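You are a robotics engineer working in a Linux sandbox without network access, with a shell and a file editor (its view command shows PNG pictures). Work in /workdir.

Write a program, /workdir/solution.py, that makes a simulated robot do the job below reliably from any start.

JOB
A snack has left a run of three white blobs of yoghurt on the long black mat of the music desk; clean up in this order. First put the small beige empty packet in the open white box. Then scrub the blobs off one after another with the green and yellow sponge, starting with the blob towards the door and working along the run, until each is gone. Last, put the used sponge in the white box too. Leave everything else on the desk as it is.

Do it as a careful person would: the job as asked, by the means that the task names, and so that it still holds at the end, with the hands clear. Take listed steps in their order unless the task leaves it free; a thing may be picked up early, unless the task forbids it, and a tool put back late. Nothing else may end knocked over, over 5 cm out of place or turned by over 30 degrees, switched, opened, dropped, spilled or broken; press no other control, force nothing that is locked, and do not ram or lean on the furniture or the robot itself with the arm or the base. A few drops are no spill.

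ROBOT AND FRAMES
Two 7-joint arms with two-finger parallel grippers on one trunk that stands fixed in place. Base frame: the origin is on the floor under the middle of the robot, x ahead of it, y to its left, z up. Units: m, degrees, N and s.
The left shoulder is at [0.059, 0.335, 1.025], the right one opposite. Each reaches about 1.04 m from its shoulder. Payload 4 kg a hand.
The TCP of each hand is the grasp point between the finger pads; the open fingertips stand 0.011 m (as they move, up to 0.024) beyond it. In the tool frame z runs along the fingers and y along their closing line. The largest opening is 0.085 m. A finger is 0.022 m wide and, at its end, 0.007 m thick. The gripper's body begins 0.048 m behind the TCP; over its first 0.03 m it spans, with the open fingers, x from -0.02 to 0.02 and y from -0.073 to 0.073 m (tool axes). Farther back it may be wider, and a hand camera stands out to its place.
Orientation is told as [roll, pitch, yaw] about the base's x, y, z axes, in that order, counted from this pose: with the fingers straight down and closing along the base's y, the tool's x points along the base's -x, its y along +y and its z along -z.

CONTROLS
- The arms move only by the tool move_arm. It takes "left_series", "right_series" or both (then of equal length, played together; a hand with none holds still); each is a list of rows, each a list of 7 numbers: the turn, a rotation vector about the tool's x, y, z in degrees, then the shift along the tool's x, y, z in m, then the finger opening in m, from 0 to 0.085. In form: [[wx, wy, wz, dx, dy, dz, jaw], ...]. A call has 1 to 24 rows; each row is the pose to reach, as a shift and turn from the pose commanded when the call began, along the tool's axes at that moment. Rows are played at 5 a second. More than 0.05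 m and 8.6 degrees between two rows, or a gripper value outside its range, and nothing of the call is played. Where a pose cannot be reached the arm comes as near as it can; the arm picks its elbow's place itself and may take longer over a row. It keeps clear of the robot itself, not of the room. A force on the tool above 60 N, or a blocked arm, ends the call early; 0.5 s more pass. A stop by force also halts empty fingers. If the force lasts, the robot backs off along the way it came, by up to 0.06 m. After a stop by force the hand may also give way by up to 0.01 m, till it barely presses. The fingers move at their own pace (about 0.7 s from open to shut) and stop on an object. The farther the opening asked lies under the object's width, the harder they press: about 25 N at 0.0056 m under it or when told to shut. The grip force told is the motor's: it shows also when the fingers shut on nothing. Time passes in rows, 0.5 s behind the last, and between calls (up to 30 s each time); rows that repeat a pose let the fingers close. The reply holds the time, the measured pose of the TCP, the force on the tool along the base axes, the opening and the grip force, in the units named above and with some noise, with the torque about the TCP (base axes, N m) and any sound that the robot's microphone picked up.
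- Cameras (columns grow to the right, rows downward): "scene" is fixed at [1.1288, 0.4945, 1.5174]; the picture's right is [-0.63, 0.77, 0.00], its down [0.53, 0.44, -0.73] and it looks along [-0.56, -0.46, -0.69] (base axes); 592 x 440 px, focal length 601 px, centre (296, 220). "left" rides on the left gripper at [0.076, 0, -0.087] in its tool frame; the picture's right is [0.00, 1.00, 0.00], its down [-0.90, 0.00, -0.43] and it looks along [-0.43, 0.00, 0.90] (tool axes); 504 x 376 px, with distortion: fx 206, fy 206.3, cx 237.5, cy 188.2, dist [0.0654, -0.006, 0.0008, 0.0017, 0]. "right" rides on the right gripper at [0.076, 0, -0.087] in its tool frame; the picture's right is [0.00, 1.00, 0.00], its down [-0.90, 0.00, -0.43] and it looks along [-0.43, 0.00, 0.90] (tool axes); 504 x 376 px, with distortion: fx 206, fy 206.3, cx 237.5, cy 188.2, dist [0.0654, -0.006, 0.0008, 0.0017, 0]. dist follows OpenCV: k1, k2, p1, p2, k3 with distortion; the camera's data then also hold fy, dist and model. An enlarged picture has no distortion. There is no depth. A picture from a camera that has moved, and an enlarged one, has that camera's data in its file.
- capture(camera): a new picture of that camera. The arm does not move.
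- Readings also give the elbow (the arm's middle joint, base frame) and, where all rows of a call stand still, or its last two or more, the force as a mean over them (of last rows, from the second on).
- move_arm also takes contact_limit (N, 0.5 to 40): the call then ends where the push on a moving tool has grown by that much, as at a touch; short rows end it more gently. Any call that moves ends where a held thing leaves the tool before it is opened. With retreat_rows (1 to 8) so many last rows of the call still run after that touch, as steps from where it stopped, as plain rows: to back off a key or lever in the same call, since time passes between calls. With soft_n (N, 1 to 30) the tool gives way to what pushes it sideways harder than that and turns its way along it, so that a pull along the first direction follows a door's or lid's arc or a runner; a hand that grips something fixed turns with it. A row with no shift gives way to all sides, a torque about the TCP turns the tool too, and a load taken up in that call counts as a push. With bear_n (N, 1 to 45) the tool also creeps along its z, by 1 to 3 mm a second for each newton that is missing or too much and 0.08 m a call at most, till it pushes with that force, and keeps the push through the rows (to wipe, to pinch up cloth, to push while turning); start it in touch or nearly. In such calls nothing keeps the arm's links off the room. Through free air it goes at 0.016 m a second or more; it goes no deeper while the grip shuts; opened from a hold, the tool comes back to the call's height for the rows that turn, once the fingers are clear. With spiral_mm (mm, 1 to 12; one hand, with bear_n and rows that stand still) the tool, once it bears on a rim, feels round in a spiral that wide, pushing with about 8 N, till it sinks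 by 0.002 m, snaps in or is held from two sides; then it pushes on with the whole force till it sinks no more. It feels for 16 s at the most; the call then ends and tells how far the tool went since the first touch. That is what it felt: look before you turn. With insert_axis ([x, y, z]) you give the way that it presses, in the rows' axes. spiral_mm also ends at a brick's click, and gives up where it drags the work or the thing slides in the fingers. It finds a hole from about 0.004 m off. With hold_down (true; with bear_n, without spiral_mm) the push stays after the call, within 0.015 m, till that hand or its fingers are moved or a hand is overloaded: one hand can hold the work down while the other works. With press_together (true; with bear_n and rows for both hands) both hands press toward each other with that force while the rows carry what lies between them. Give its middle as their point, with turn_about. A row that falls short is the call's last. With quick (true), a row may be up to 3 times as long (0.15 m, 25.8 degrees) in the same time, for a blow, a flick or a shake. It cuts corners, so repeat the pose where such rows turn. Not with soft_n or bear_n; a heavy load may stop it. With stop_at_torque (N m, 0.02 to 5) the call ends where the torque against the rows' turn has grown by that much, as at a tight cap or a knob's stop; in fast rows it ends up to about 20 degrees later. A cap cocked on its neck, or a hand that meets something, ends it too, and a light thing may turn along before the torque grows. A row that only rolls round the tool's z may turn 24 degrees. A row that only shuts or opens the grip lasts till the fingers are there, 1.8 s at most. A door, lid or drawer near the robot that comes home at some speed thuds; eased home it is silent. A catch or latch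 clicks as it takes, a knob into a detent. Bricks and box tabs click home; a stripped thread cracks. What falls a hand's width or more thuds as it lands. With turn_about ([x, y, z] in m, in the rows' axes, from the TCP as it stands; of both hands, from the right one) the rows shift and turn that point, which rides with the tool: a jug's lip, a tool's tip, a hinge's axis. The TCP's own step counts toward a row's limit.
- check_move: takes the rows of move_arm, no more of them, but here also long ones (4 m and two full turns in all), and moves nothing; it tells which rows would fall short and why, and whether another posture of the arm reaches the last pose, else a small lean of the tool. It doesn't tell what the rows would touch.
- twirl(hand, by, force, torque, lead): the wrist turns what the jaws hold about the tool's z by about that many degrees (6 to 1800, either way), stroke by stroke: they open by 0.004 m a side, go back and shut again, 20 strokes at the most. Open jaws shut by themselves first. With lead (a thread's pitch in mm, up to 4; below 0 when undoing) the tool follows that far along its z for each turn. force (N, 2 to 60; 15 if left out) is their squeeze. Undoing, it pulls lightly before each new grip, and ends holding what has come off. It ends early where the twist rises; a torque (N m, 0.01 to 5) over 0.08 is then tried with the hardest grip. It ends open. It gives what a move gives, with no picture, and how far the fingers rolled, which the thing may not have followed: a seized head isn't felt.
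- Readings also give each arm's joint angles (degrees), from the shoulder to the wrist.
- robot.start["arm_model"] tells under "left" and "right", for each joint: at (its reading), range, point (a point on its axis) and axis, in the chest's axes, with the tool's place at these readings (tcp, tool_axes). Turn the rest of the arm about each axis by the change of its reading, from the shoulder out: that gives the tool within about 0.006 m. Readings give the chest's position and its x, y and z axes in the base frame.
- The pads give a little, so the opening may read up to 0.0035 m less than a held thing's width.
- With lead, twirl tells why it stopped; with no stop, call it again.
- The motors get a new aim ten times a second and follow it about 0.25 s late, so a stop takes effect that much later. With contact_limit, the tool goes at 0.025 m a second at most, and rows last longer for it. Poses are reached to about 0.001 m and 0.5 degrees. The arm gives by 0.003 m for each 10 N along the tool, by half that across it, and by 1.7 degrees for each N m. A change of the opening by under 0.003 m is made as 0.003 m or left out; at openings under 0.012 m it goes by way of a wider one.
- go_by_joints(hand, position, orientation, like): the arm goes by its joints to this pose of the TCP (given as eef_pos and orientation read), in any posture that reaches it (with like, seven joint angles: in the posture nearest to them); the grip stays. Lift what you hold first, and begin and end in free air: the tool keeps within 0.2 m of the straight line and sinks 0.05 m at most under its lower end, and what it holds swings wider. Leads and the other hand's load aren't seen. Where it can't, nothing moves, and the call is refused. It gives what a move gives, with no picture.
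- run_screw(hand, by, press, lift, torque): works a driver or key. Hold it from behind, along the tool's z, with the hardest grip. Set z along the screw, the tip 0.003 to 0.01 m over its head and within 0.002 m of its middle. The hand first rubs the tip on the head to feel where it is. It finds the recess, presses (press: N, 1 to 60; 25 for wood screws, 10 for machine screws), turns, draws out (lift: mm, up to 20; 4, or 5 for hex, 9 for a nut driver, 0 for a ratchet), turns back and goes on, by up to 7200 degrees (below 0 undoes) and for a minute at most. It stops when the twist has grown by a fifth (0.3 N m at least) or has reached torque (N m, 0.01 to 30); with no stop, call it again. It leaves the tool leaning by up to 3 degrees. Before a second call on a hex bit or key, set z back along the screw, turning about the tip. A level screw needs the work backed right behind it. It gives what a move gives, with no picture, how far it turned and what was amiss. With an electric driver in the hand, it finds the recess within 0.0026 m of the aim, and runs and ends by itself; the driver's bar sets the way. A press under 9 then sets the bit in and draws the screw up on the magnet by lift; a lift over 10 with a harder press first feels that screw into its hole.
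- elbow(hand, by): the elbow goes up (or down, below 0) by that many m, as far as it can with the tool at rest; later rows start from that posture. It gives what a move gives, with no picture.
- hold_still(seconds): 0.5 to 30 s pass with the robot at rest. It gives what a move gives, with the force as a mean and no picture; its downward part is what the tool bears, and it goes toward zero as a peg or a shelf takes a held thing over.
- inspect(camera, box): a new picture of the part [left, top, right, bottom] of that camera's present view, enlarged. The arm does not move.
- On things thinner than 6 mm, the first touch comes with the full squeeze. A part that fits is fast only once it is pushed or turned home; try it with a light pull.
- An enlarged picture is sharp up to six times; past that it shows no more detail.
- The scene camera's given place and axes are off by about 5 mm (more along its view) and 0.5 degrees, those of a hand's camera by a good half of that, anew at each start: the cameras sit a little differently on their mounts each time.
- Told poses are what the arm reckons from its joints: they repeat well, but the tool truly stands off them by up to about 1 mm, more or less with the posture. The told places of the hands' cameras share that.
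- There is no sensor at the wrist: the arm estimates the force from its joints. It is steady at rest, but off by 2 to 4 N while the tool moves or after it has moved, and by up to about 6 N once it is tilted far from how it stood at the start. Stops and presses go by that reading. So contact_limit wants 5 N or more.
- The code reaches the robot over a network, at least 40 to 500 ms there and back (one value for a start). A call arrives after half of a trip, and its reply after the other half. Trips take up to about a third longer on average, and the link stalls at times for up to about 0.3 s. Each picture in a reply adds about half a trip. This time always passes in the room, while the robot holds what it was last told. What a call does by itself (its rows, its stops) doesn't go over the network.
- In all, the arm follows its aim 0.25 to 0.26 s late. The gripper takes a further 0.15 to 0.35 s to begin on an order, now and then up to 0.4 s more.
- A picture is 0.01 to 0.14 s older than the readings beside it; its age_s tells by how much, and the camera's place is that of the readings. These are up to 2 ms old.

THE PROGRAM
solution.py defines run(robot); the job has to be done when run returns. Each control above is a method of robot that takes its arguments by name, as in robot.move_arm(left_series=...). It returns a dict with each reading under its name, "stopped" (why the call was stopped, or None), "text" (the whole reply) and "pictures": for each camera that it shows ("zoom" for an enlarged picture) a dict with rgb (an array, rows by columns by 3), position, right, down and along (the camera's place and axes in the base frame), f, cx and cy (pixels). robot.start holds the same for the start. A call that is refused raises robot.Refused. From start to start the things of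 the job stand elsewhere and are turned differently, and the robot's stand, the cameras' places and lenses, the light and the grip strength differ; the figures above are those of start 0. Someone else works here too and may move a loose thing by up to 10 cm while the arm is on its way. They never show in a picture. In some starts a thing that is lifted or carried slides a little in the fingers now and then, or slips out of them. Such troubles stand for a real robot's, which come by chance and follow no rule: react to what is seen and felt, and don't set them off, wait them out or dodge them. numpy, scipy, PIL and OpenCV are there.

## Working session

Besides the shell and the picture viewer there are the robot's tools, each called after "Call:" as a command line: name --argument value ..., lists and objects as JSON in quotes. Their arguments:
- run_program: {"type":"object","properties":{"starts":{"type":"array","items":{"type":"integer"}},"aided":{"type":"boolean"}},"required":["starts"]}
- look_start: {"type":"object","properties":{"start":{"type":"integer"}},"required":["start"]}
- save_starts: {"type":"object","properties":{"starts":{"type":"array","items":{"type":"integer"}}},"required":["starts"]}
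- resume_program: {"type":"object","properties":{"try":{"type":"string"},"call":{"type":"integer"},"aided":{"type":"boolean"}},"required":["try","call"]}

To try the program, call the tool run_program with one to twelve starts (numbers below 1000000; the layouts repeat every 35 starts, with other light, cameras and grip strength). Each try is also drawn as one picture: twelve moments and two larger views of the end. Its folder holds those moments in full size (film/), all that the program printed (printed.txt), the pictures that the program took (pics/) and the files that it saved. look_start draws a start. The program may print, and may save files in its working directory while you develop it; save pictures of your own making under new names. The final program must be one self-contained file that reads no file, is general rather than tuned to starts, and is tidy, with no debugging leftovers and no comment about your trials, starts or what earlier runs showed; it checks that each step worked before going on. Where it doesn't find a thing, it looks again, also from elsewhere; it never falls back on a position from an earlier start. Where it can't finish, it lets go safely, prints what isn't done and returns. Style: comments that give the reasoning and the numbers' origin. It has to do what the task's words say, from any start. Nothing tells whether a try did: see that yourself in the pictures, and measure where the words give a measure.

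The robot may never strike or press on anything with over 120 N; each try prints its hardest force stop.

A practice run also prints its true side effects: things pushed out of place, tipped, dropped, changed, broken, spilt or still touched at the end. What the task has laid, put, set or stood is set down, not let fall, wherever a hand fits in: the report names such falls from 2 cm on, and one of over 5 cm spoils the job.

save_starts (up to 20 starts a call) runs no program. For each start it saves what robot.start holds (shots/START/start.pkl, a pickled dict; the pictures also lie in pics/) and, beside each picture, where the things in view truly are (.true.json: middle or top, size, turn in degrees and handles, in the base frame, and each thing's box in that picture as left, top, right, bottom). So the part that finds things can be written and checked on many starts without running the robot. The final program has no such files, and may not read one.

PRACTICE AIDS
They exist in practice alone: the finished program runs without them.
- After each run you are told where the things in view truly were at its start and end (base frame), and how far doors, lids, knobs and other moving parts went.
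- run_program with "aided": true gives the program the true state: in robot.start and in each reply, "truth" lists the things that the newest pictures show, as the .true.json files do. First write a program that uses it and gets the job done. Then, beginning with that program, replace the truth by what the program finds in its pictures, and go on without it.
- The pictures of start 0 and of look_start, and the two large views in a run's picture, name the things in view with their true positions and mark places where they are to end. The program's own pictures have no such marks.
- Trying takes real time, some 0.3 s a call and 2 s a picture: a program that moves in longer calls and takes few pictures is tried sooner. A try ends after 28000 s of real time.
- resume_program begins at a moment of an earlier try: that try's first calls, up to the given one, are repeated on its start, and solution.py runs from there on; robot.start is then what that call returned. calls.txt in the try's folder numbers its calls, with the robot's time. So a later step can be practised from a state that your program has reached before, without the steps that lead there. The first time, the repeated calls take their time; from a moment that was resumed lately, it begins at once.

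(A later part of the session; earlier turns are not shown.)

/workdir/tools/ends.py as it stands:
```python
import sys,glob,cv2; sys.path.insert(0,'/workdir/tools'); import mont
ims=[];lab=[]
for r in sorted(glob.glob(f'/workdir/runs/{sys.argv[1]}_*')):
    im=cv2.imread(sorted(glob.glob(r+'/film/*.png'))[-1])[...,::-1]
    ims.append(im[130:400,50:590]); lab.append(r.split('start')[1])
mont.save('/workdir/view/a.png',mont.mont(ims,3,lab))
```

Call:
run_program --starts '[36,39,41,43,44,46,47,48,49,51,52,53]'

```text
start 36: the program ran to its end; ended at 167 s after 86 calls; force stops 0; side effects: none; picture: runs/029_start36/film.png
truly, at the start (base frame, m): empty packet middle [0.764, -0.145, 0.761], turned -75.0 degrees; storage box middle [0.729, 0.315, 0.778], turned 98.0 degrees; sponge middle [0.765, 0.01, 0.769]; desk mat middle [0.744, -0.006, 0.751], turned -90.0 degrees; cooler power button middle [0.363, 0.439, 0.76], slid to -0.0 (shut 0.0, open 0.001); cooler speed button middle [0.331, 0.468, 0.76], slid to -0.0 (shut 0.0, open 0.001); microphone middle [0.944, 0.216, 0.945], turned to 0.0 degrees (shut 0.0, open 60.0)
truly, at the end (base frame, m): empty packet middle [0.737, 0.275, 0.765], turned 8.0 degrees; storage box middle [0.729, 0.315, 0.778], turned 98.0 degrees; sponge middle [0.738, 0.34, 0.773]; cooler power button middle [0.363, 0.439, 0.76], slid to -0.0 (shut 0.0, open 0.001); cooler speed button middle [0.331, 0.468, 0.76], slid to -0.0 (shut 0.0, open 0.001); cooler cool button middle [0.3, 0.498, 0.76], slid to -0.0 (shut 0.0, open 0.001); tablet middle [0.749, 0.588, 0.818], turned -54.0 degrees; phone middle [0.741, -0.494, 0.755], turned -92.0 degrees; tablet wake button middle [0.814, 0.493, 0.821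], slid to -0.0 (shut 0.0, open 0.001); cooler swing button middle [0.269, 0.527, 0.76], slid to -0.0 (shut 0.0, open 0.001); tablet stand middle [0.752, 0.59, 0.8], turned -54.0 degrees; guitar pick middle [0.838, -0.435, 0.753], turned -60.0 degrees; black laptop lid middle [0.806, -0.663, 0.771], turned to -0.0 degrees (shut 0.0, open 104.0); wooden block middle [0.882, 0.528, 0.772], turned -68.0 degrees; pitch wheel middle [0.909, 0.43, 0.791], turned to 0.0 degrees (shut 0.0, open 35.0); modulation wheel middle [0.908, 0.39, 0.791], turned to 0.0 degrees (shut -35.0, open 35.0)
truly, parts that move: cooler power button slides from 0 (shut) to 1 (open) mm: -0 at the start, -0 to -0 on the way, -0 at the end; cooler speed button slides from 0 (shut) to 1 (open) mm: -0 at the start, -0 to -0 on the way, -0 at the end; microphone turns from 0 (shut) to 60 (open) degrees: 0 at the start, 0 to 0 on the way, 0 at the end; high f piano key turns from 0 (shut) to 3 (open) degrees: -0 at the start, -0 to -0 on the way, -0 at the end; high g piano key turns from 0 (shut) to 3 (open) degrees: -0 at the start, -0 to -0 on the way, -0 at the end; high e piano key turns from 0 (shut) to 3 (open) degrees: -0 at the start, -0 to -0 on the way, -0 at the end; high a piano key turns from 0 (shut) to 3 (open) degrees: -0 at the start, -0 to -0 on the way, -0 at the end; high d piano key turns from 0 (shut) to 3 (open) degrees: -0 at the start, -0 to -0 on the way, -0 at the end
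The desk is clean.

start 39: the program ran to its end; ended at 201 s after 105 calls; force stops 0; side effects: none; picture: runs/029_start39/film.png
truly, at the start (base frame, m): empty packet middle [0.825, -0.15, 0.761], turned -90.0 degrees; storage box middle [0.726, 0.313, 0.778], turned 78.0 degrees; sponge middle [0.815, 0.01, 0.769]; cooler power button middle [0.413, 0.439, 0.76], slid to -0.0 (shut 0.0, open 0.001)
truly, at the end (base frame, m): empty packet middle [0.717, 0.274, 0.765], turned -13.0 degrees; storage box middle [0.726, 0.313, 0.778], turned 78.0 degrees; sponge middle [0.734, 0.335, 0.773]; cooler power button middle [0.413, 0.439, 0.76], slid to -0.0 (shut 0.0, open 0.001); cooler speed button middle [0.381, 0.468, 0.76], slid to -0.0 (shut 0.0, open 0.001); cooler cool button middle [0.35, 0.498, 0.76], slid to -0.0 (shut 0.0, open 0.001); cooler swing button middle [0.319, 0.527, 0.76], slid to -0.0 (shut 0.0, open 0.001); phone middle [0.791, -0.494, 0.755], turned -92.0 degrees; tablet middle [0.799, 0.588, 0.818], turned -54.0 degrees; tablet wake button middle [0.864, 0.493, 0.821], slid to -0.0 (shut 0.0, open 0.001); tablet stand middle [0.802, 0.59, 0.8], turned -54.0 degrees; guitar pick middle [0.888, -0.435, 0.753], turned -60.0 degrees
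truly, parts that move: cooler power button slides from 0 (shut) to 1 (open) mm: -0 at the start, -0 to -0 on the way, -0 at the end; high f piano key turns from 0 (shut) to 3 (open) degrees: -0 at the start, -0 to -0 on the way, -0 at the end; high g piano key turns from 0 (shut) to 3 (open) degrees: -0 at the start, -0 to -0 on the way, -0 at the end; high e piano key turns from 0 (shut) to 3 (open) degrees: -0 at the start, -0 to -0 on the way, -0 at the end; high a piano key turns from 0 (shut) to 3 (open) degrees: -0 at the start, -0 to -0 on the way, -0 at the end; cooler speed button slides from 0 (shut) to 1 (open) mm: -0 at the start, -0 to -0 on the way, -0 at the end; microphone turns from 0 (shut) to 60 (open) degrees: 0 at the start, 0 to 0 on the way, 0 at the end; tablet wake button slides from 0 (shut) to 1 (open) mm: -0 at the start, -0 to -0 on the way, -0 at the end
The desk is clean.

start 41: the program ran to its end; ended at 182 s after 90 calls; force stops 0; side effects: none; picture: runs/029_start41/film.png
truly, at the start (base frame, m): empty packet middle [0.734, -0.266, 0.761], turned -136.0 degrees; storage box middle [0.736, 0.305, 0.778], turned -13.0 degrees; sponge middle [0.765, 0.01, 0.769]; desk mat middle [0.744, -0.006, 0.751], turned -90.0 degrees; cooler power button middle [0.363, 0.439, 0.76], slid to -0.0 (shut 0.0, open 0.001); microphone middle [0.944, 0.216, 0.945], turned to 0.0 degrees (shut 0.0, open 60.0); cooler speed button middle [0.331, 0.468, 0.76], slid to -0.0 (shut 0.0, open 0.001)
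truly, at the end (base frame, m): empty packet middle [0.767, 0.299, 0.765], turned -100.0 degrees; storage box middle [0.732, 0.309, 0.778], turned -14.0 degrees; sponge middle [0.697, 0.327, 0.773]; cooler power button middle [0.363, 0.439, 0.76], slid to -0.0 (shut 0.0, open 0.001); cooler speed button middle [0.331, 0.468, 0.76], slid to -0.0 (shut 0.0, open 0.001); cooler cool button middle [0.3, 0.498, 0.76], slid to -0.0 (shut 0.0, open 0.001); tablet middle [0.749, 0.588, 0.818], turned -54.0 degrees; phone middle [0.741, -0.494, 0.755], turned -91.0 degrees; tablet wake button middle [0.814, 0.493, 0.821], slid to -0.0 (shut 0.0, open 0.001); cooler swing button middle [0.269, 0.527, 0.76], slid to -0.0 (shut 0.0, open 0.001); tablet stand middle [0.752, 0.59, 0.8], turned -54.0 degrees; guitar pick middle [0.838, -0.435, 0.753], turned -60.0 degrees; black laptop lid middle [0.806, -0.663, 0.771], turned to -0.0 degrees (shut 0.0, open 104.0); wooden block middle [0.882, 0.528, 0.772], turned -68.0 degrees; pitch wheel middle [0.909, 0.43, 0.791], turned to 0.0 degrees (shut 0.0, open 35.0); modulation wheel middle [0.908, 0.39, 0.791], turned to 0.0 degrees (shut -35.0, open 35.0)
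truly, parts that move: cooler power button slides from 0 (shut) to 1 (open) mm: -0 at the start, -0 to -0 on the way, -0 at the end; microphone turns from 0 (shut) to 60 (open) degrees: 0 at the start, 0 to 0 on the way, 0 at the end; cooler speed button slides from 0 (shut) to 1 (open) mm: -0 at the start, -0 to -0 on the way, -0 at the end; high f piano key turns from 0 (shut) to 3 (open) degrees: -0 at the start, -0 to -0 on the way, -0 at the end; high g piano key turns from 0 (shut) to 3 (open) degrees: -0 at the start, -0 to -0 on the way, -0 at the end; high e piano key turns from 0 (shut) to 3 (open) degrees: -0 at the start, -0 to -0 on the way, -0 at the end; high a piano key turns from 0 (shut) to 3 (open) degrees: -0 at the start, -0 to -0 on the way, -0 at the end; high d piano key turns from 0 (shut) to 3 (open) degrees: -0 at the start, -0 to -0 on the way, -0 at the end
The desk is clean.

start 43: the program ran to its end; ended at 217 s after 116 calls; force stops 0; side effects: none; picture: runs/029_start43/film.png
truly, at the start (base frame, m): empty packet middle [0.82, -0.223, 0.761], turned -105.0 degrees; storage box middle [0.765, 0.225, 0.778], turned -46.0 degrees; sponge middle [0.815, -0.04, 0.769]; cooler power button middle [0.413, 0.389, 0.76], slid to -0.0 (shut 0.0, open 0.001); cooler speed button middle [0.381, 0.418, 0.76], slid to -0.0 (shut 0.0, open 0.001)
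truly, at the end (base frame, m): empty packet middle [0.791, 0.196, 0.765], turned 43.0 degrees; storage box middle [0.765, 0.225, 0.778], turned -46.0 degrees; sponge middle [0.748, 0.242, 0.773]; cooler power button middle [0.413, 0.389, 0.76], slid to -0.0 (shut 0.0, open 0.001); tablet middle [0.799, 0.538, 0.818], turned -54.0 degrees; phone middle [0.791, -0.544, 0.755], turned -91.0 degrees; tablet wake button middle [0.864, 0.443, 0.821], slid to -0.0 (shut 0.0, open 0.001); tablet stand middle [0.802, 0.54, 0.8], turned -54.0 degrees
truly, parts that move: cooler power button slides from 0 (shut) to 1 (open) mm: -0 at the start, -0 to -0 on the way, -0 at the end; cooler speed button slides from 0 (shut) to 1 (open) mm: -0 at the start, -0 to -0 on the way, -0 at the end; high d piano key turns from 0 (shut) to 3 (open) degrees: -0 at the start, -0 to -0 on the way, -0 at the end; high e piano key turns from 0 (shut) to 3 (open) degrees: -0 at the start, -0 to -0 on the way, -0 at the end; high c piano key turns from 0 (shut) to 3 (open) degrees: -0 at the start, -0 to -0 on the way, -0 at the end; high f piano key turns from 0 (shut) to 3 (open) degrees: -0 at the start, -0 to -0 on the way, -0 at the end; medium b piano key turns from 0 (shut) to 3 (open) degrees: -0 at the start, -0 to -0 on the way, -0 at the end; cooler cool button slides from 0 (shut) to 1 (open) mm: -0 at the start, -0 to -0 on the way, -0 at the end
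Trying again: the packet slipped out of the right hand.
The desk is clean.

start 44: the program ran to its end; ended at 221 s after 111 calls; force stops 0; side effects: none; picture: runs/029_start44/film.png
truly, at the start (base frame, m): empty packet middle [0.616, -0.213, 0.761], turned 3.0 degrees; storage box middle [0.651, 0.354, 0.778], turned 29.0 degrees; sponge middle [0.715, 0.06, 0.769]; desk mat middle [0.694, 0.044, 0.751], turned -90.0 degrees; microphone middle [0.894, 0.266, 0.945], turned to 0.0 degrees (shut 0.0, open 60.0); microphone mute button middle [0.913, 0.277, 0.985], slid to -0.0 (shut 0.0, open 0.002); short adapter cable middle [0.776, -0.002, 0.757], turned -90.0 degrees; low f piano key middle [0.871, 0.157, 0.793], turned to -0.0 degrees (shut 0.0, open 3.0); low e piano key middle [0.872, 0.175, 0.793], turned to -0.0 degrees (shut 0.0, open 3.0); low g piano key middle [0.87, 0.132, 0.793], turned to -0.0 degrees (shut 0.0, open 3.0); low d piano key middle [0.873, 0.201, 0.793], turned to -0.0 degrees (shut 0.0, open 3.0); low c piano key middle [0.873, 0.226, 0.793], turned to -0.0 degrees (shut 0.0, open 3.0); low a piano key middle [0.87, 0.107, 0.793], turned to -0.0 degrees (shut 0.0, open 3.0); lowest b piano key middle [0.873, 0.245, 0.793], turned to -0.0 degrees (shut 0.0, open 3.0); low b piano key middle [0.87, 0.082, 0.793], turned to -0.0 degrees (shut 0.0, open 3.0); lowest a piano key middle [0.873, 0.27, 0.793], turned to -0.0 degrees (shut 0.0, open 3.0)
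truly, at the end (base frame, m): empty packet middle [0.62, 0.338, 0.765], turned -62.0 degrees; storage box middle [0.651, 0.354, 0.778], turned 29.0 degrees; sponge middle [0.669, 0.365, 0.773]; phone middle [0.691, -0.444, 0.755], turned -92.0 degrees; cooler power button middle [0.313, 0.489, 0.76], slid to -0.0 (shut 0.0, open 0.001); tablet wake button middle [0.764, 0.543, 0.821], slid to -0.0 (shut 0.0, open 0.001); tablet middle [0.699, 0.638, 0.818], turned -54.0 degrees; cooler speed button middle [0.281, 0.518, 0.76], slid to -0.0 (shut 0.0, open 0.001); guitar pick middle [0.788, -0.385, 0.753], turned -60.0 degrees; tablet stand middle [0.702, 0.64, 0.8], turned -54.0 degrees; black laptop lid middle [0.756, -0.613, 0.771], turned to -0.0 degrees (shut 0.0, open 104.0); cooler cool button middle [0.25, 0.548, 0.76], slid to -0.0 (shut 0.0, open 0.001); black laptop middle [0.756, -0.611, 0.759], turned 2.0 degrees; modulation wheel middle [0.858, 0.44, 0.791], turned to 0.0 degrees (shut -35.0, open 35.0); highest b piano key middle [0.861, -0.408, 0.794], turned to -0.0 degrees (shut 0.0, open 3.0); highest a piano key middle [0.861, -0.383, 0.794], turned to -0.0 degrees (shut 0.0, open 3.0)
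truly, parts that move: microphone turns from 0 (shut) to 60 (open) degrees: 0 at the start, 0 to 0 on the way, 0 at the end; microphone mute button slides from 0 (shut) to 2 (open) mm: -0 at the start, -0 to -0 on the way, -0 at the end; low f piano key turns from 0 (shut) to 3 (open) degrees: -0 at the start, -0 to -0 on the way, -0 at the end; low e piano key turns from 0 (shut) to 3 (open) degrees: -0 at the start, -0 to -0 on the way, -0 at the end; low g piano key turns from 0 (shut) to 3 (open) degrees: -0 at the start, -0 to -0 on the way, -0 at the end; low d piano key turns from 0 (shut) to 3 (open) degrees: -0 at the start, -0 to -0 on the way, -0 at the end; low c piano key turns from 0 (shut) to 3 (open) degrees: -0 at the start, -0 to -0 on the way, -0 at the end; low a piano key turns from 0 (shut) to 3 (open) degrees: -0 at the start, -0 to -0 on the way, -0 at the end
Trying again: the packet slipped out of the left hand.
Trying again: the packet slipped out of the left hand.
The desk is clean.

start 46: the program ran to its end; ended at 191 s after 102 calls; force stops 0; side effects: none; picture: runs/029_start46/film.png
truly, at the start (base frame, m): empty packet middle [0.792, -0.181, 0.761], turned -156.0 degrees; storage box middle [0.751, 0.217, 0.778], turned 0.0 degrees; sponge middle [0.765, 0.01, 0.769]; cooler power button middle [0.363, 0.439, 0.76], slid to -0.0 (shut 0.0, open 0.001); desk mat middle [0.744, -0.006, 0.751], turned -90.0 degrees; cooler speed button middle [0.331, 0.468, 0.76], slid to -0.0 (shut 0.0, open 0.001)
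truly, at the end (base frame, m): empty packet middle [0.791, 0.214, 0.765], turned -93.0 degrees; storage box middle [0.751, 0.217, 0.778], turned 0.0 degrees; sponge middle [0.732, 0.216, 0.773]; cooler power button middle [0.363, 0.439, 0.76], slid to -0.0 (shut 0.0, open 0.001); cooler speed button middle [0.331, 0.468, 0.76], slid to -0.0 (shut 0.0, open 0.001); cooler cool button middle [0.3, 0.498, 0.76], slid to -0.0 (shut 0.0, open 0.001); tablet middle [0.749, 0.588, 0.818], turned -54.0 degrees; phone middle [0.741, -0.494, 0.755], turned -92.0 degrees; cooler swing button middle [0.269, 0.527, 0.76], slid to -0.0 (shut 0.0, open 0.001); tablet stand middle [0.752, 0.59, 0.8], turned -54.0 degrees; guitar pick middle [0.838, -0.435, 0.753], turned -60.0 degrees; black laptop lid middle [0.806, -0.663, 0.771], turned to -0.0 degrees (shut 0.0, open 104.0); wooden block middle [0.882, 0.528, 0.772], turned -68.0 degrees; pitch wheel middle [0.909, 0.43, 0.791], turned to 0.0 degrees (shut 0.0, open 35.0); modulation wheel middle [0.908, 0.39, 0.791], turned to 0.0 degrees (shut -35.0, open 35.0); highest a piano key middle [0.911, -0.433, 0.794], turned to -0.0 degrees (shut 0.0, open 3.0)
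truly, parts that move: cooler power button slides from 0 (shut) to 1 (open) mm: -0 at the start, -0 to -0 on the way, -0 at the end; cooler speed button slides from 0 (shut) to 1 (open) mm: -0 at the start, -0 to -0 on the way, -0 at the end; high f piano key turns from 0 (shut) to 3 (open) degrees: -0 at the start, -0 to -0 on the way, -0 at the end; high g piano key turns from 0 (shut) to 3 (open) degrees: -0 at the start, -0 to -0 on the way, -0 at the end; high e piano key turns from 0 (shut) to 3 (open) degrees: -0 at the start, -0 to -0 on the way, -0 at the end; high a piano key turns from 0 (shut) to 3 (open) degrees: -0 at the start, -0 to -0 on the way, -0 at the end; high d piano key turns from 0 (shut) to 3 (open) degrees: -0 at the start, -0 to -0 on the way, -0 at the end; high b piano key turns from 0 (shut) to 3 (open) degrees: -0 at the start, -0 to -0 on the way, -0 at the end
The desk is clean.

start 47: the program ran to its end; ended at 145 s after 79 calls; force stops 0; side effects: none; picture: runs/029_start47/film.png
truly, at the start (base frame, m): empty packet middle [0.717, -0.279, 0.761], turned -51.0 degrees; storage box middle [0.715, 0.255, 0.778], turned 155.0 degrees; sponge middle [0.765, 0.01, 0.769]
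truly, at the end (base frame, m): empty packet middle [0.746, 0.239, 0.765], turned 63.0 degrees; storage box middle [0.715, 0.255, 0.778], turned 155.0 degrees; sponge middle [0.695, 0.262, 0.773]; cooler power button middle [0.363, 0.439, 0.76], slid to -0.0 (shut 0.0, open 0.001); tablet middle [0.749, 0.588, 0.818], turned -54.0 degrees; phone middle [0.741, -0.494, 0.755], turned -92.0 degrees; tablet wake button middle [0.814, 0.493, 0.821], slid to -0.0 (shut 0.0, open 0.001); tablet stand middle [0.752, 0.59, 0.8], turned -54.0 degrees; guitar pick middle [0.838, -0.435, 0.753], turned -60.0 degrees; black laptop lid middle [0.806, -0.663, 0.771], turned to -0.0 degrees (shut 0.0, open 104.0); wooden block middle [0.882, 0.528, 0.772], turned -68.0 degrees; highest a piano key middle [0.911, -0.433, 0.794], turned to -0.0 degrees (shut 0.0, open 3.0); pitch wheel middle [0.909, 0.43, 0.791], turned to 0.0 degrees (shut 0.0, open 35.0); highest g piano key middle [0.912, -0.408, 0.794], turned to -0.0 degrees (shut 0.0, open 3.0); modulation wheel middle [0.908, 0.39, 0.791], turned to 0.0 degrees (shut -35.0, open 35.0); highest b piano key middle [0.911, -0.458, 0.794], turned to -0.0 degrees (shut 0.0, open 3.0)
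truly, parts that move: high f piano key turns from 0 (shut) to 3 (open) degrees: -0 at the start, -0 to -0 on the way, -0 at the end; high g piano key turns from 0 (shut) to 3 (open) degrees: -0 at the start, -0 to -0 on the way, -0 at the end; high e piano key turns from 0 (shut) to 3 (open) degrees: -0 at the start, -0 to -0 on the way, -0 at the end; high a piano key turns from 0 (shut) to 3 (open) degrees: -0 at the start, -0 to -0 on the way, -0 at the end; high d piano key turns from 0 (shut) to 3 (open) degrees: -0 at the start, -0 to -0 on the way, -0 at the end; high b piano key turns from 0 (shut) to 3 (open) degrees: -0 at the start, -0 to -0 on the way, -0 at the end; high c piano key turns from 0 (shut) to 3 (open) degrees: -0 at the start, -0 to -0 on the way, -0 at the end; highest c piano key turns from 0 (shut) to 3 (open) degrees: -0 at the start, -0 to -0 on the way, -0 at the end
The desk is clean.

start 48: the program ran to its end; ended at 286 s after 118 calls; force stops 0; side effects: none; picture: runs/029_start48/film.png
truly, at the start (base frame, m): empty packet middle [0.786, -0.26, 0.761], turned -171.0 degrees; storage box middle [0.769, 0.304, 0.778], turned 35.0 degrees; sponge middle [0.815, 0.01, 0.769]
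truly, at the end (base frame, m): empty packet middle [0.724, 0.274, 0.765], turned 125.0 degrees; storage box middle [0.766, 0.302, 0.778], turned 35.0 degrees; sponge middle [0.784, 0.314, 0.773]; cooler power button middle [0.413, 0.439, 0.76], slid to -0.0 (shut 0.0, open 0.001); cooler speed button middle [0.381, 0.468, 0.76], slid to -0.0 (shut 0.0, open 0.001); cooler cool button middle [0.35, 0.498, 0.76], slid to -0.0 (shut 0.0, open 0.001); cooler swing button middle [0.319, 0.527, 0.76], slid to -0.0 (shut 0.0, open 0.001); tablet middle [0.799, 0.588, 0.818], turned -54.0 degrees; phone middle [0.791, -0.494, 0.755], turned -92.0 degrees; tablet wake button middle [0.864, 0.493, 0.821], slid to -0.0 (shut 0.0, open 0.001); tablet stand middle [0.802, 0.59, 0.8], turned -54.0 degrees; guitar pick middle [0.888, -0.435, 0.753], turned -60.0 degrees
truly, parts that move: high f piano key turns from 0 (shut) to 3 (open) degrees: -0 at the start, -0 to -0 on the way, -0 at the end; high g piano key turns from 0 (shut) to 3 (open) degrees: -0 at the start, -0 to -0 on the way, -0 at the end; high e piano key turns from 0 (shut) to 3 (open) degrees: -0 at the start, -0 to -0 on the way, -0 at the end; high a piano key turns from 0 (shut) to 3 (open) degrees: -0 at the start, -0 to -0 on the way, -0 at the end; cooler power button slides from 0 (shut) to 1 (open) mm: -0 at the start, -0 to -0 on the way, -0 at the end; cooler speed button slides from 0 (shut) to 1 (open) mm: -0 at the start, -0 to -0 on the way, -0 at the end; microphone turns from 0 (shut) to 60 (open) degrees: 0 at the start, 0 to 0 on the way, 0 at the end; microphone mute button slides from 0 (shut) to 2 (open) mm: -0 at the start, -0 to -0 on the way, -0 at the end
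The desk is clean.

start 49: the program ran to its end; ended at 179 s after 98 calls; force stops 0; side effects: none; picture: runs/029_start49/film.png
truly, at the start (base frame, m): empty packet middle [0.85, -0.14, 0.761], turned 79.0 degrees; storage box middle [0.787, 0.262, 0.778], turned -111.0 degrees; sponge middle [0.815, 0.01, 0.769]; cooler power button middle [0.413, 0.439, 0.76], slid to -0.0 (shut 0.0, open 0.001); cooler speed button middle [0.381, 0.468, 0.76], slid to -0.0 (shut 0.0, open 0.001); cooler cool button middle [0.35, 0.498, 0.76], slid to -0.0 (shut 0.0, open 0.001)
truly, at the end (base frame, m): empty packet middle [0.769, 0.203, 0.765], turned 159.0 degrees; storage box middle [0.783, 0.251, 0.778], turned -111.0 degrees; sponge middle [0.791, 0.275, 0.773]; cooler power button middle [0.413, 0.439, 0.76], slid to -0.0 (shut 0.0, open 0.001); cooler speed button middle [0.381, 0.468, 0.76], slid to -0.0 (shut 0.0, open 0.001); cooler cool button middle [0.35, 0.498, 0.76], slid to -0.0 (shut 0.0, open 0.001); tablet middle [0.799, 0.588, 0.818], turned -54.0 degrees; phone middle [0.791, -0.494, 0.755], turned -92.0 degrees; tablet wake button middle [0.864, 0.493, 0.821], slid to -0.0 (shut 0.0, open 0.001); tablet stand middle [0.802, 0.59, 0.8], turned -54.0 degrees; guitar pick middle [0.888, -0.435, 0.753], turned -60.0 degrees
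truly, parts that move: cooler power button slides from 0 (shut) to 1 (open) mm: -0 at the start, -0 to -0 on the way, -0 at the end; cooler speed button slides from 0 (shut) to 1 (open) mm: -0 at the start, -0 to -0 on the way, -0 at the end; cooler cool button slides from 0 (shut) to 1 (open) mm: -0 at the start, -0 to -0 on the way, -0 at the end; high f piano key turns from 0 (shut) to 3 (open) degrees: -0 at the start, -0 to -0 on the way, -0 at the end; high g piano key turns from 0 (shut) to 3 (open) degrees: -0 at the start, -0 to -0 on the way, -0 at the end; high e piano key turns from 0 (shut) to 3 (open) degrees: -0 at the start, -0 to -0 on the way, -0 at the end; high a piano key turns from 0 (shut) to 3 (open) degrees: -0 at the start, -0 to -0 on the way, -0 at the end; microphone turns from 0 (shut) to 60 (open) degrees: 0 at the start, 0 to 0 on the way, 0 at the end
The desk is clean.

start 51: the program ran to its end; ended at 172 s after 82 calls; force stops 0; side effects: none; picture: runs/029_start51/film.png
truly, at the start (base frame, m): empty packet middle [0.779, -0.127, 0.761], turned 180.0 degrees; storage box middle [0.733, 0.322, 0.778], turned -16.0 degrees; sponge middle [0.765, 0.06, 0.769]
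truly, at the end (base frame, m): empty packet middle [0.774, 0.291, 0.765], turned -106.0 degrees; storage box middle [0.73, 0.319, 0.778], turned -16.0 degrees; sponge middle [0.72, 0.305, 0.773]; cooler power button middle [0.363, 0.489, 0.76], slid to -0.0 (shut 0.0, open 0.001); cooler speed button middle [0.331, 0.518, 0.76], slid to -0.0 (shut 0.0, open 0.001); phone middle [0.741, -0.444, 0.755], turned -91.0 degrees; cooler cool button middle [0.3, 0.548, 0.76], slid to -0.0 (shut 0.0, open 0.001); tablet middle [0.749, 0.638, 0.818], turned -54.0 degrees; tablet wake button middle [0.814, 0.543, 0.821], slid to -0.0 (shut 0.0, open 0.001); cooler swing button middle [0.269, 0.577, 0.76], slid to -0.0 (shut 0.0, open 0.001); tablet stand middle [0.752, 0.64, 0.8], turned -54.0 degrees; guitar pick middle [0.838, -0.385, 0.753], turned -60.0 degrees; black laptop lid middle [0.806, -0.613, 0.771], turned to -0.0 degrees (shut 0.0, open 104.0); black laptop middle [0.806, -0.611, 0.759], turned 2.0 degrees; modulation wheel middle [0.908, 0.44, 0.791], turned to 0.0 degrees (shut -35.0, open 35.0); highest b piano key middle [0.911, -0.408, 0.794], turned to -0.0 degrees (shut 0.0, open 3.0)
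truly, parts that move: high a piano key turns from 0 (shut) to 3 (open) degrees: -0 at the start, -0 to -0 on the way, -0 at the end; high b piano key turns from 0 (shut) to 3 (open) degrees: -0 at the start, -0 to -0 on the way, -0 at the end; high g piano key turns from 0 (shut) to 3 (open) degrees: -0 at the start, -0 to -0 on the way, -0 at the end; highest c piano key turns from 0 (shut) to 3 (open) degrees: -0 at the start, -0 to -0 on the way, -0 at the end; high f piano key turns from 0 (shut) to 3 (open) degrees: -0 at the start, -0 to -0 on the way, -0 at the end; highest d piano key turns from 0 (shut) to 3 (open) degrees: -0 at the start, -0 to -0 on the way, -0 at the end; high e piano key turns from 0 (shut) to 3 (open) degrees: -0 at the start, -0 to -0 on the way, -0 at the end; highest e piano key turns from 0 (shut) to 3 (open) degrees: -0 at the start, -0 to -0 on the way, -0 at the end
The desk is clean.

start 52: the program ran to its end; ended at 235 s after 122 calls; force stops 0; side effects: none; picture: runs/029_start52/film.png
truly, at the start (base frame, m): empty packet middle [0.682, -0.274, 0.761], turned -156.0 degrees; storage box middle [0.753, 0.331, 0.778], turned -175.0 degrees; sponge middle [0.765, 0.01, 0.769]; desk mat middle [0.744, -0.006, 0.751], turned -90.0 degrees
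truly, at the end (base frame, m): empty packet middle [0.716, 0.324, 0.765], turned 94.0 degrees; storage box middle [0.753, 0.331, 0.778], turned -175.0 degrees; sponge middle [0.771, 0.334, 0.773]; cooler power button middle [0.363, 0.439, 0.76], slid to -0.0 (shut 0.0, open 0.001); tablet middle [0.749, 0.588, 0.818], turned -54.0 degrees; phone middle [0.741, -0.494, 0.755], turned -92.0 degrees; tablet wake button middle [0.814, 0.493, 0.821], slid to -0.0 (shut 0.0, open 0.001); tablet stand middle [0.752, 0.59, 0.8], turned -54.0 degrees; guitar pick middle [0.838, -0.435, 0.753], turned -60.0 degrees; black laptop lid middle [0.806, -0.663, 0.771], turned to -0.0 degrees (shut 0.0, open 104.0); highest a piano key middle [0.911, -0.433, 0.794], turned to -0.0 degrees (shut 0.0, open 3.0); wooden block middle [0.882, 0.528, 0.772], turned -68.0 degrees; highest g piano key middle [0.912, -0.408, 0.794], turned to -0.0 degrees (shut 0.0, open 3.0); pitch wheel middle [0.909, 0.43, 0.791], turned to 0.0 degrees (shut 0.0, open 35.0); modulation wheel middle [0.908, 0.39, 0.791], turned to 0.0 degrees (shut -35.0, open 35.0); highest b piano key middle [0.911, -0.458, 0.794], turned to -0.0 degrees (shut 0.0, open 3.0)
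truly, parts that move: high f piano key turns from 0 (shut) to 3 (open) degrees: -0 at the start, -0 to -0 on the way, -0 at the end; high g piano key turns from 0 (shut) to 3 (open) degrees: -0 at the start, -0 to -0 on the way, -0 at the end; high e piano key turns from 0 (shut) to 3 (open) degrees: -0 at the start, -0 to -0 on the way, -0 at the end; high a piano key turns from 0 (shut) to 3 (open) degrees: -0 at the start, -0 to -0 on the way, -0 at the end; high d piano key turns from 0 (shut) to 3 (open) degrees: -0 at the start, -0 to -0 on the way, -0 at the end; high b piano key turns from 0 (shut) to 3 (open) degrees: -0 at the start, -0 to -0 on the way, -0 at the end; high c piano key turns from 0 (shut) to 3 (open) degrees: -0 at the start, -0 to -0 on the way, -0 at the end; highest c piano key turns from 0 (shut) to 3 (open) degrees: -0 at the start, -0 to -0 on the way, -0 at the end
Trying again: the packet or the box is not where it was.
Trying again: the packet slipped out of the left hand.
The desk is clean.

start 53: the program ran to its end; ended at 210 s after 99 calls; force stops 0; side effects: none; picture: runs/029_start53/film.png
truly, at the start (base frame, m): empty packet middle [0.704, -0.249, 0.761], turned 7.0 degrees; storage box middle [0.74, 0.209, 0.778], turned 175.0 degrees; sponge middle [0.765, 0.01, 0.769]; desk mat middle [0.744, -0.006, 0.751], turned -90.0 degrees; cooler power button middle [0.363, 0.439, 0.76], slid to -0.0 (shut 0.0, open 0.001); microphone middle [0.944, 0.216, 0.945], turned to 0.0 degrees (shut 0.0, open 60.0)
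truly, at the end (base frame, m): empty packet middle [0.695, 0.211, 0.765], turned -92.0 degrees; storage box middle [0.74, 0.209, 0.778], turned 175.0 degrees; sponge middle [0.759, 0.207, 0.773]; cooler power button middle [0.363, 0.439, 0.76], slid to -0.0 (shut 0.0, open 0.001); tablet middle [0.749, 0.588, 0.818], turned -54.0 degrees; phone middle [0.741, -0.494, 0.755], turned -92.0 degrees; tablet stand middle [0.752, 0.59, 0.8], turned -54.0 degrees; guitar pick middle [0.838, -0.435, 0.753], turned -60.0 degrees; black laptop lid middle [0.806, -0.663, 0.771], turned to -0.0 degrees (shut 0.0, open 104.0); wooden block middle [0.882, 0.528, 0.772], turned -68.0 degrees; highest a piano key middle [0.911, -0.433, 0.794], turned to -0.0 degrees (shut 0.0, open 3.0); highest g piano key middle [0.912, -0.408, 0.794], turned to -0.0 degrees (shut 0.0, open 3.0); pitch wheel middle [0.909, 0.43, 0.791], turned to 0.0 degrees (shut 0.0, open 35.0); modulation wheel middle [0.908, 0.39, 0.791], turned to 0.0 degrees (shut -35.0, open 35.0); highest b piano key middle [0.911, -0.458, 0.794], turned to -0.0 degrees (shut 0.0, open 3.0); highest f piano key middle [0.912, -0.383, 0.794], turned to -0.0 degrees (shut 0.0, open 3.0)
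truly, parts that move: cooler power button slides from 0 (shut) to 1 (open) mm: -0 at the start, -0 to -0 on the way, -0 at the end; microphone turns from 0 (shut) to 60 (open) degrees: 0 at the start, 0 to 0 on the way, 0 at the end; high f piano key turns from 0 (shut) to 3 (open) degrees: -0 at the start, -0 to -0 on the way, -0 at the end; high g piano key turns from 0 (shut) to 3 (open) degrees: -0 at the start, -0 to -0 on the way, -0 at the end; high e piano key turns from 0 (shut) to 3 (open) degrees: -0 at the start, -0 to -0 on the way, -0 at the end; high a piano key turns from 0 (shut) to 3 (open) degrees: -0 at the start, -0 to -0 on the way, -0 at the end; high d piano key turns from 0 (shut) to 3 (open) degrees: -0 at the start, -0 to -0 on the way, -0 at the end; high b piano key turns from 0 (shut) to 3 (open) degrees: -0 at the start, -0 to -0 on the way, -0 at the end
The desk is clean.
```

```bash
cd /workdir && cmp solution.py src/main.py && echo same && python3 tools/ends.py 029 && ls view/ | head
```

```text
same
a.png
b.png
door.png
lsurvey.png
m_left_0.png
m_right_0.png
m_scene_0.png
m_scene_18.png
m_scene_27.png
m_scene_9.png
```

View /workdir/view/a.png

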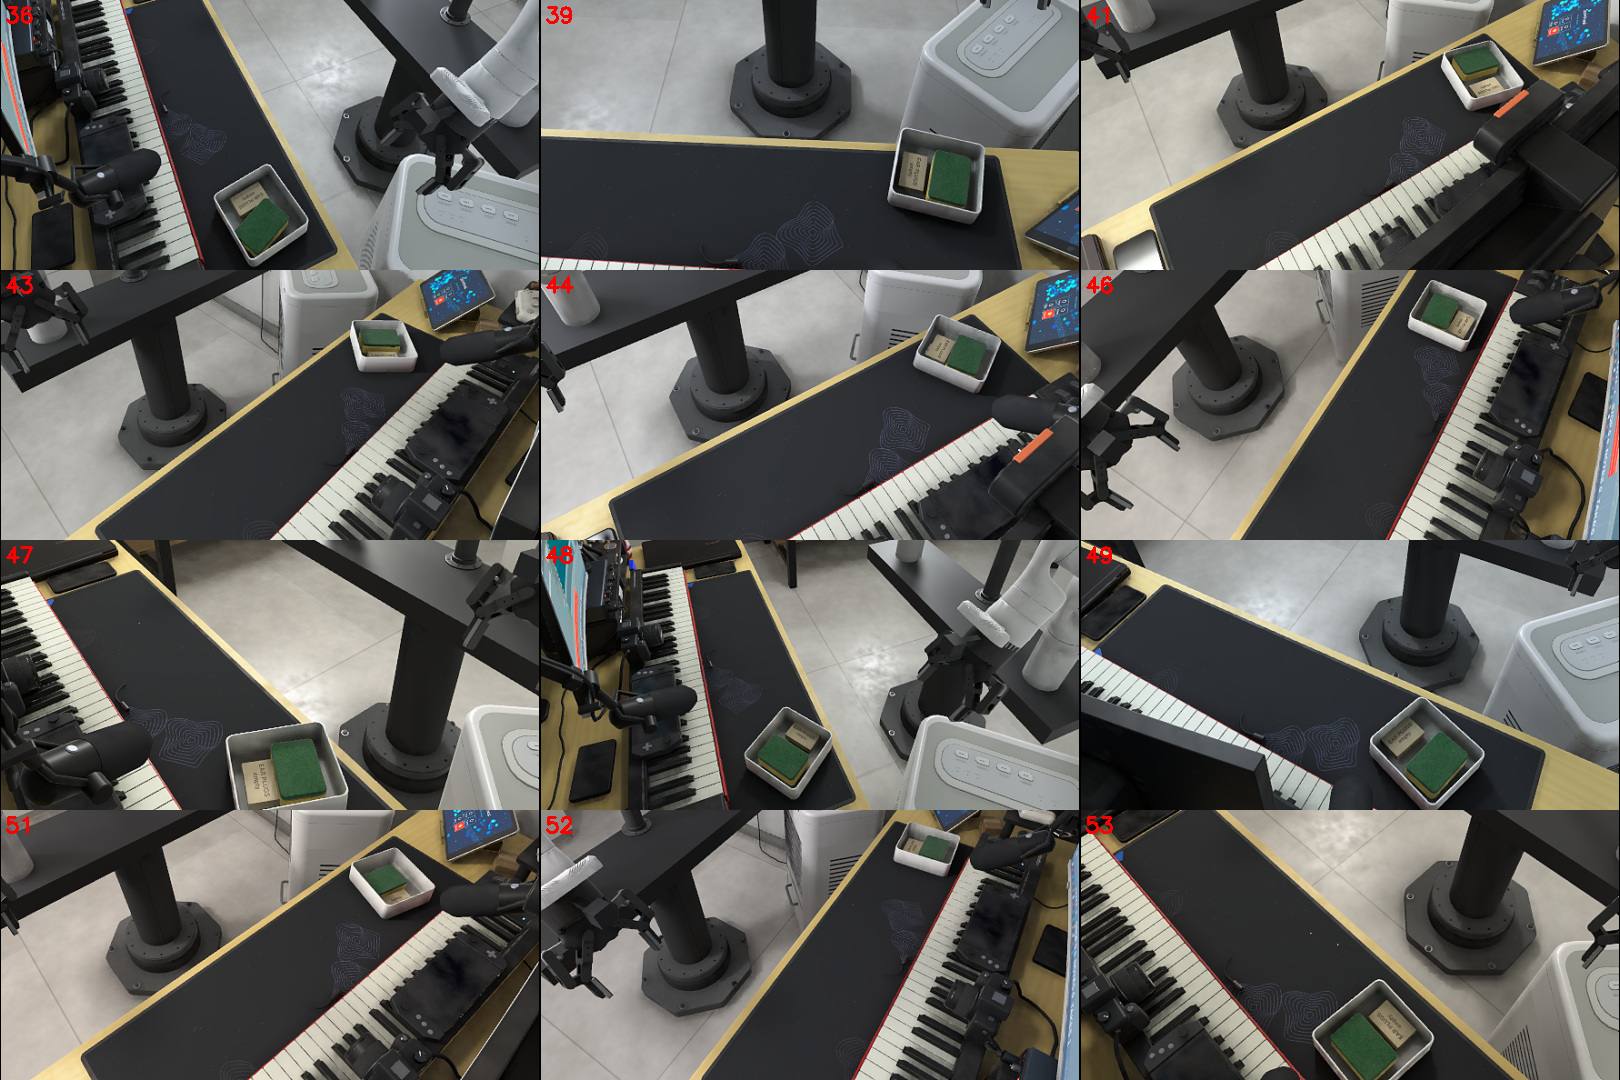

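```bash
cd /workdir && cat tools/ends.py && ls && ls -d */*029* *029* 2>/dev/null | head -20
```

```text
import sys,glob,cv2; sys.path.insert(0,'/workdir/tools'); import mont
ims=[];lab=[]
for r in sorted(glob.glob(f'/workdir/runs/{sys.argv[1]}_*')):
    im=cv2.imread(sorted(glob.glob(r+'/film/*.png'))[-1])[...,::-1]
    ims.append(im[130:400,50:590]); lab.append(r.split('start')[1])
mont.save('/workdir/view/a.png',mont.mont(ims,3,lab))
mk.sh
pics
runs
shots
solution.py
src
start0
tools
view
runs/029_start36
runs/029_start39
runs/029_start41
runs/029_start43
runs/029_start44
runs/029_start46
runs/029_start47
runs/029_start48
runs/029_start49
runs/029_start51
runs/029_start52
runs/029_start53
```

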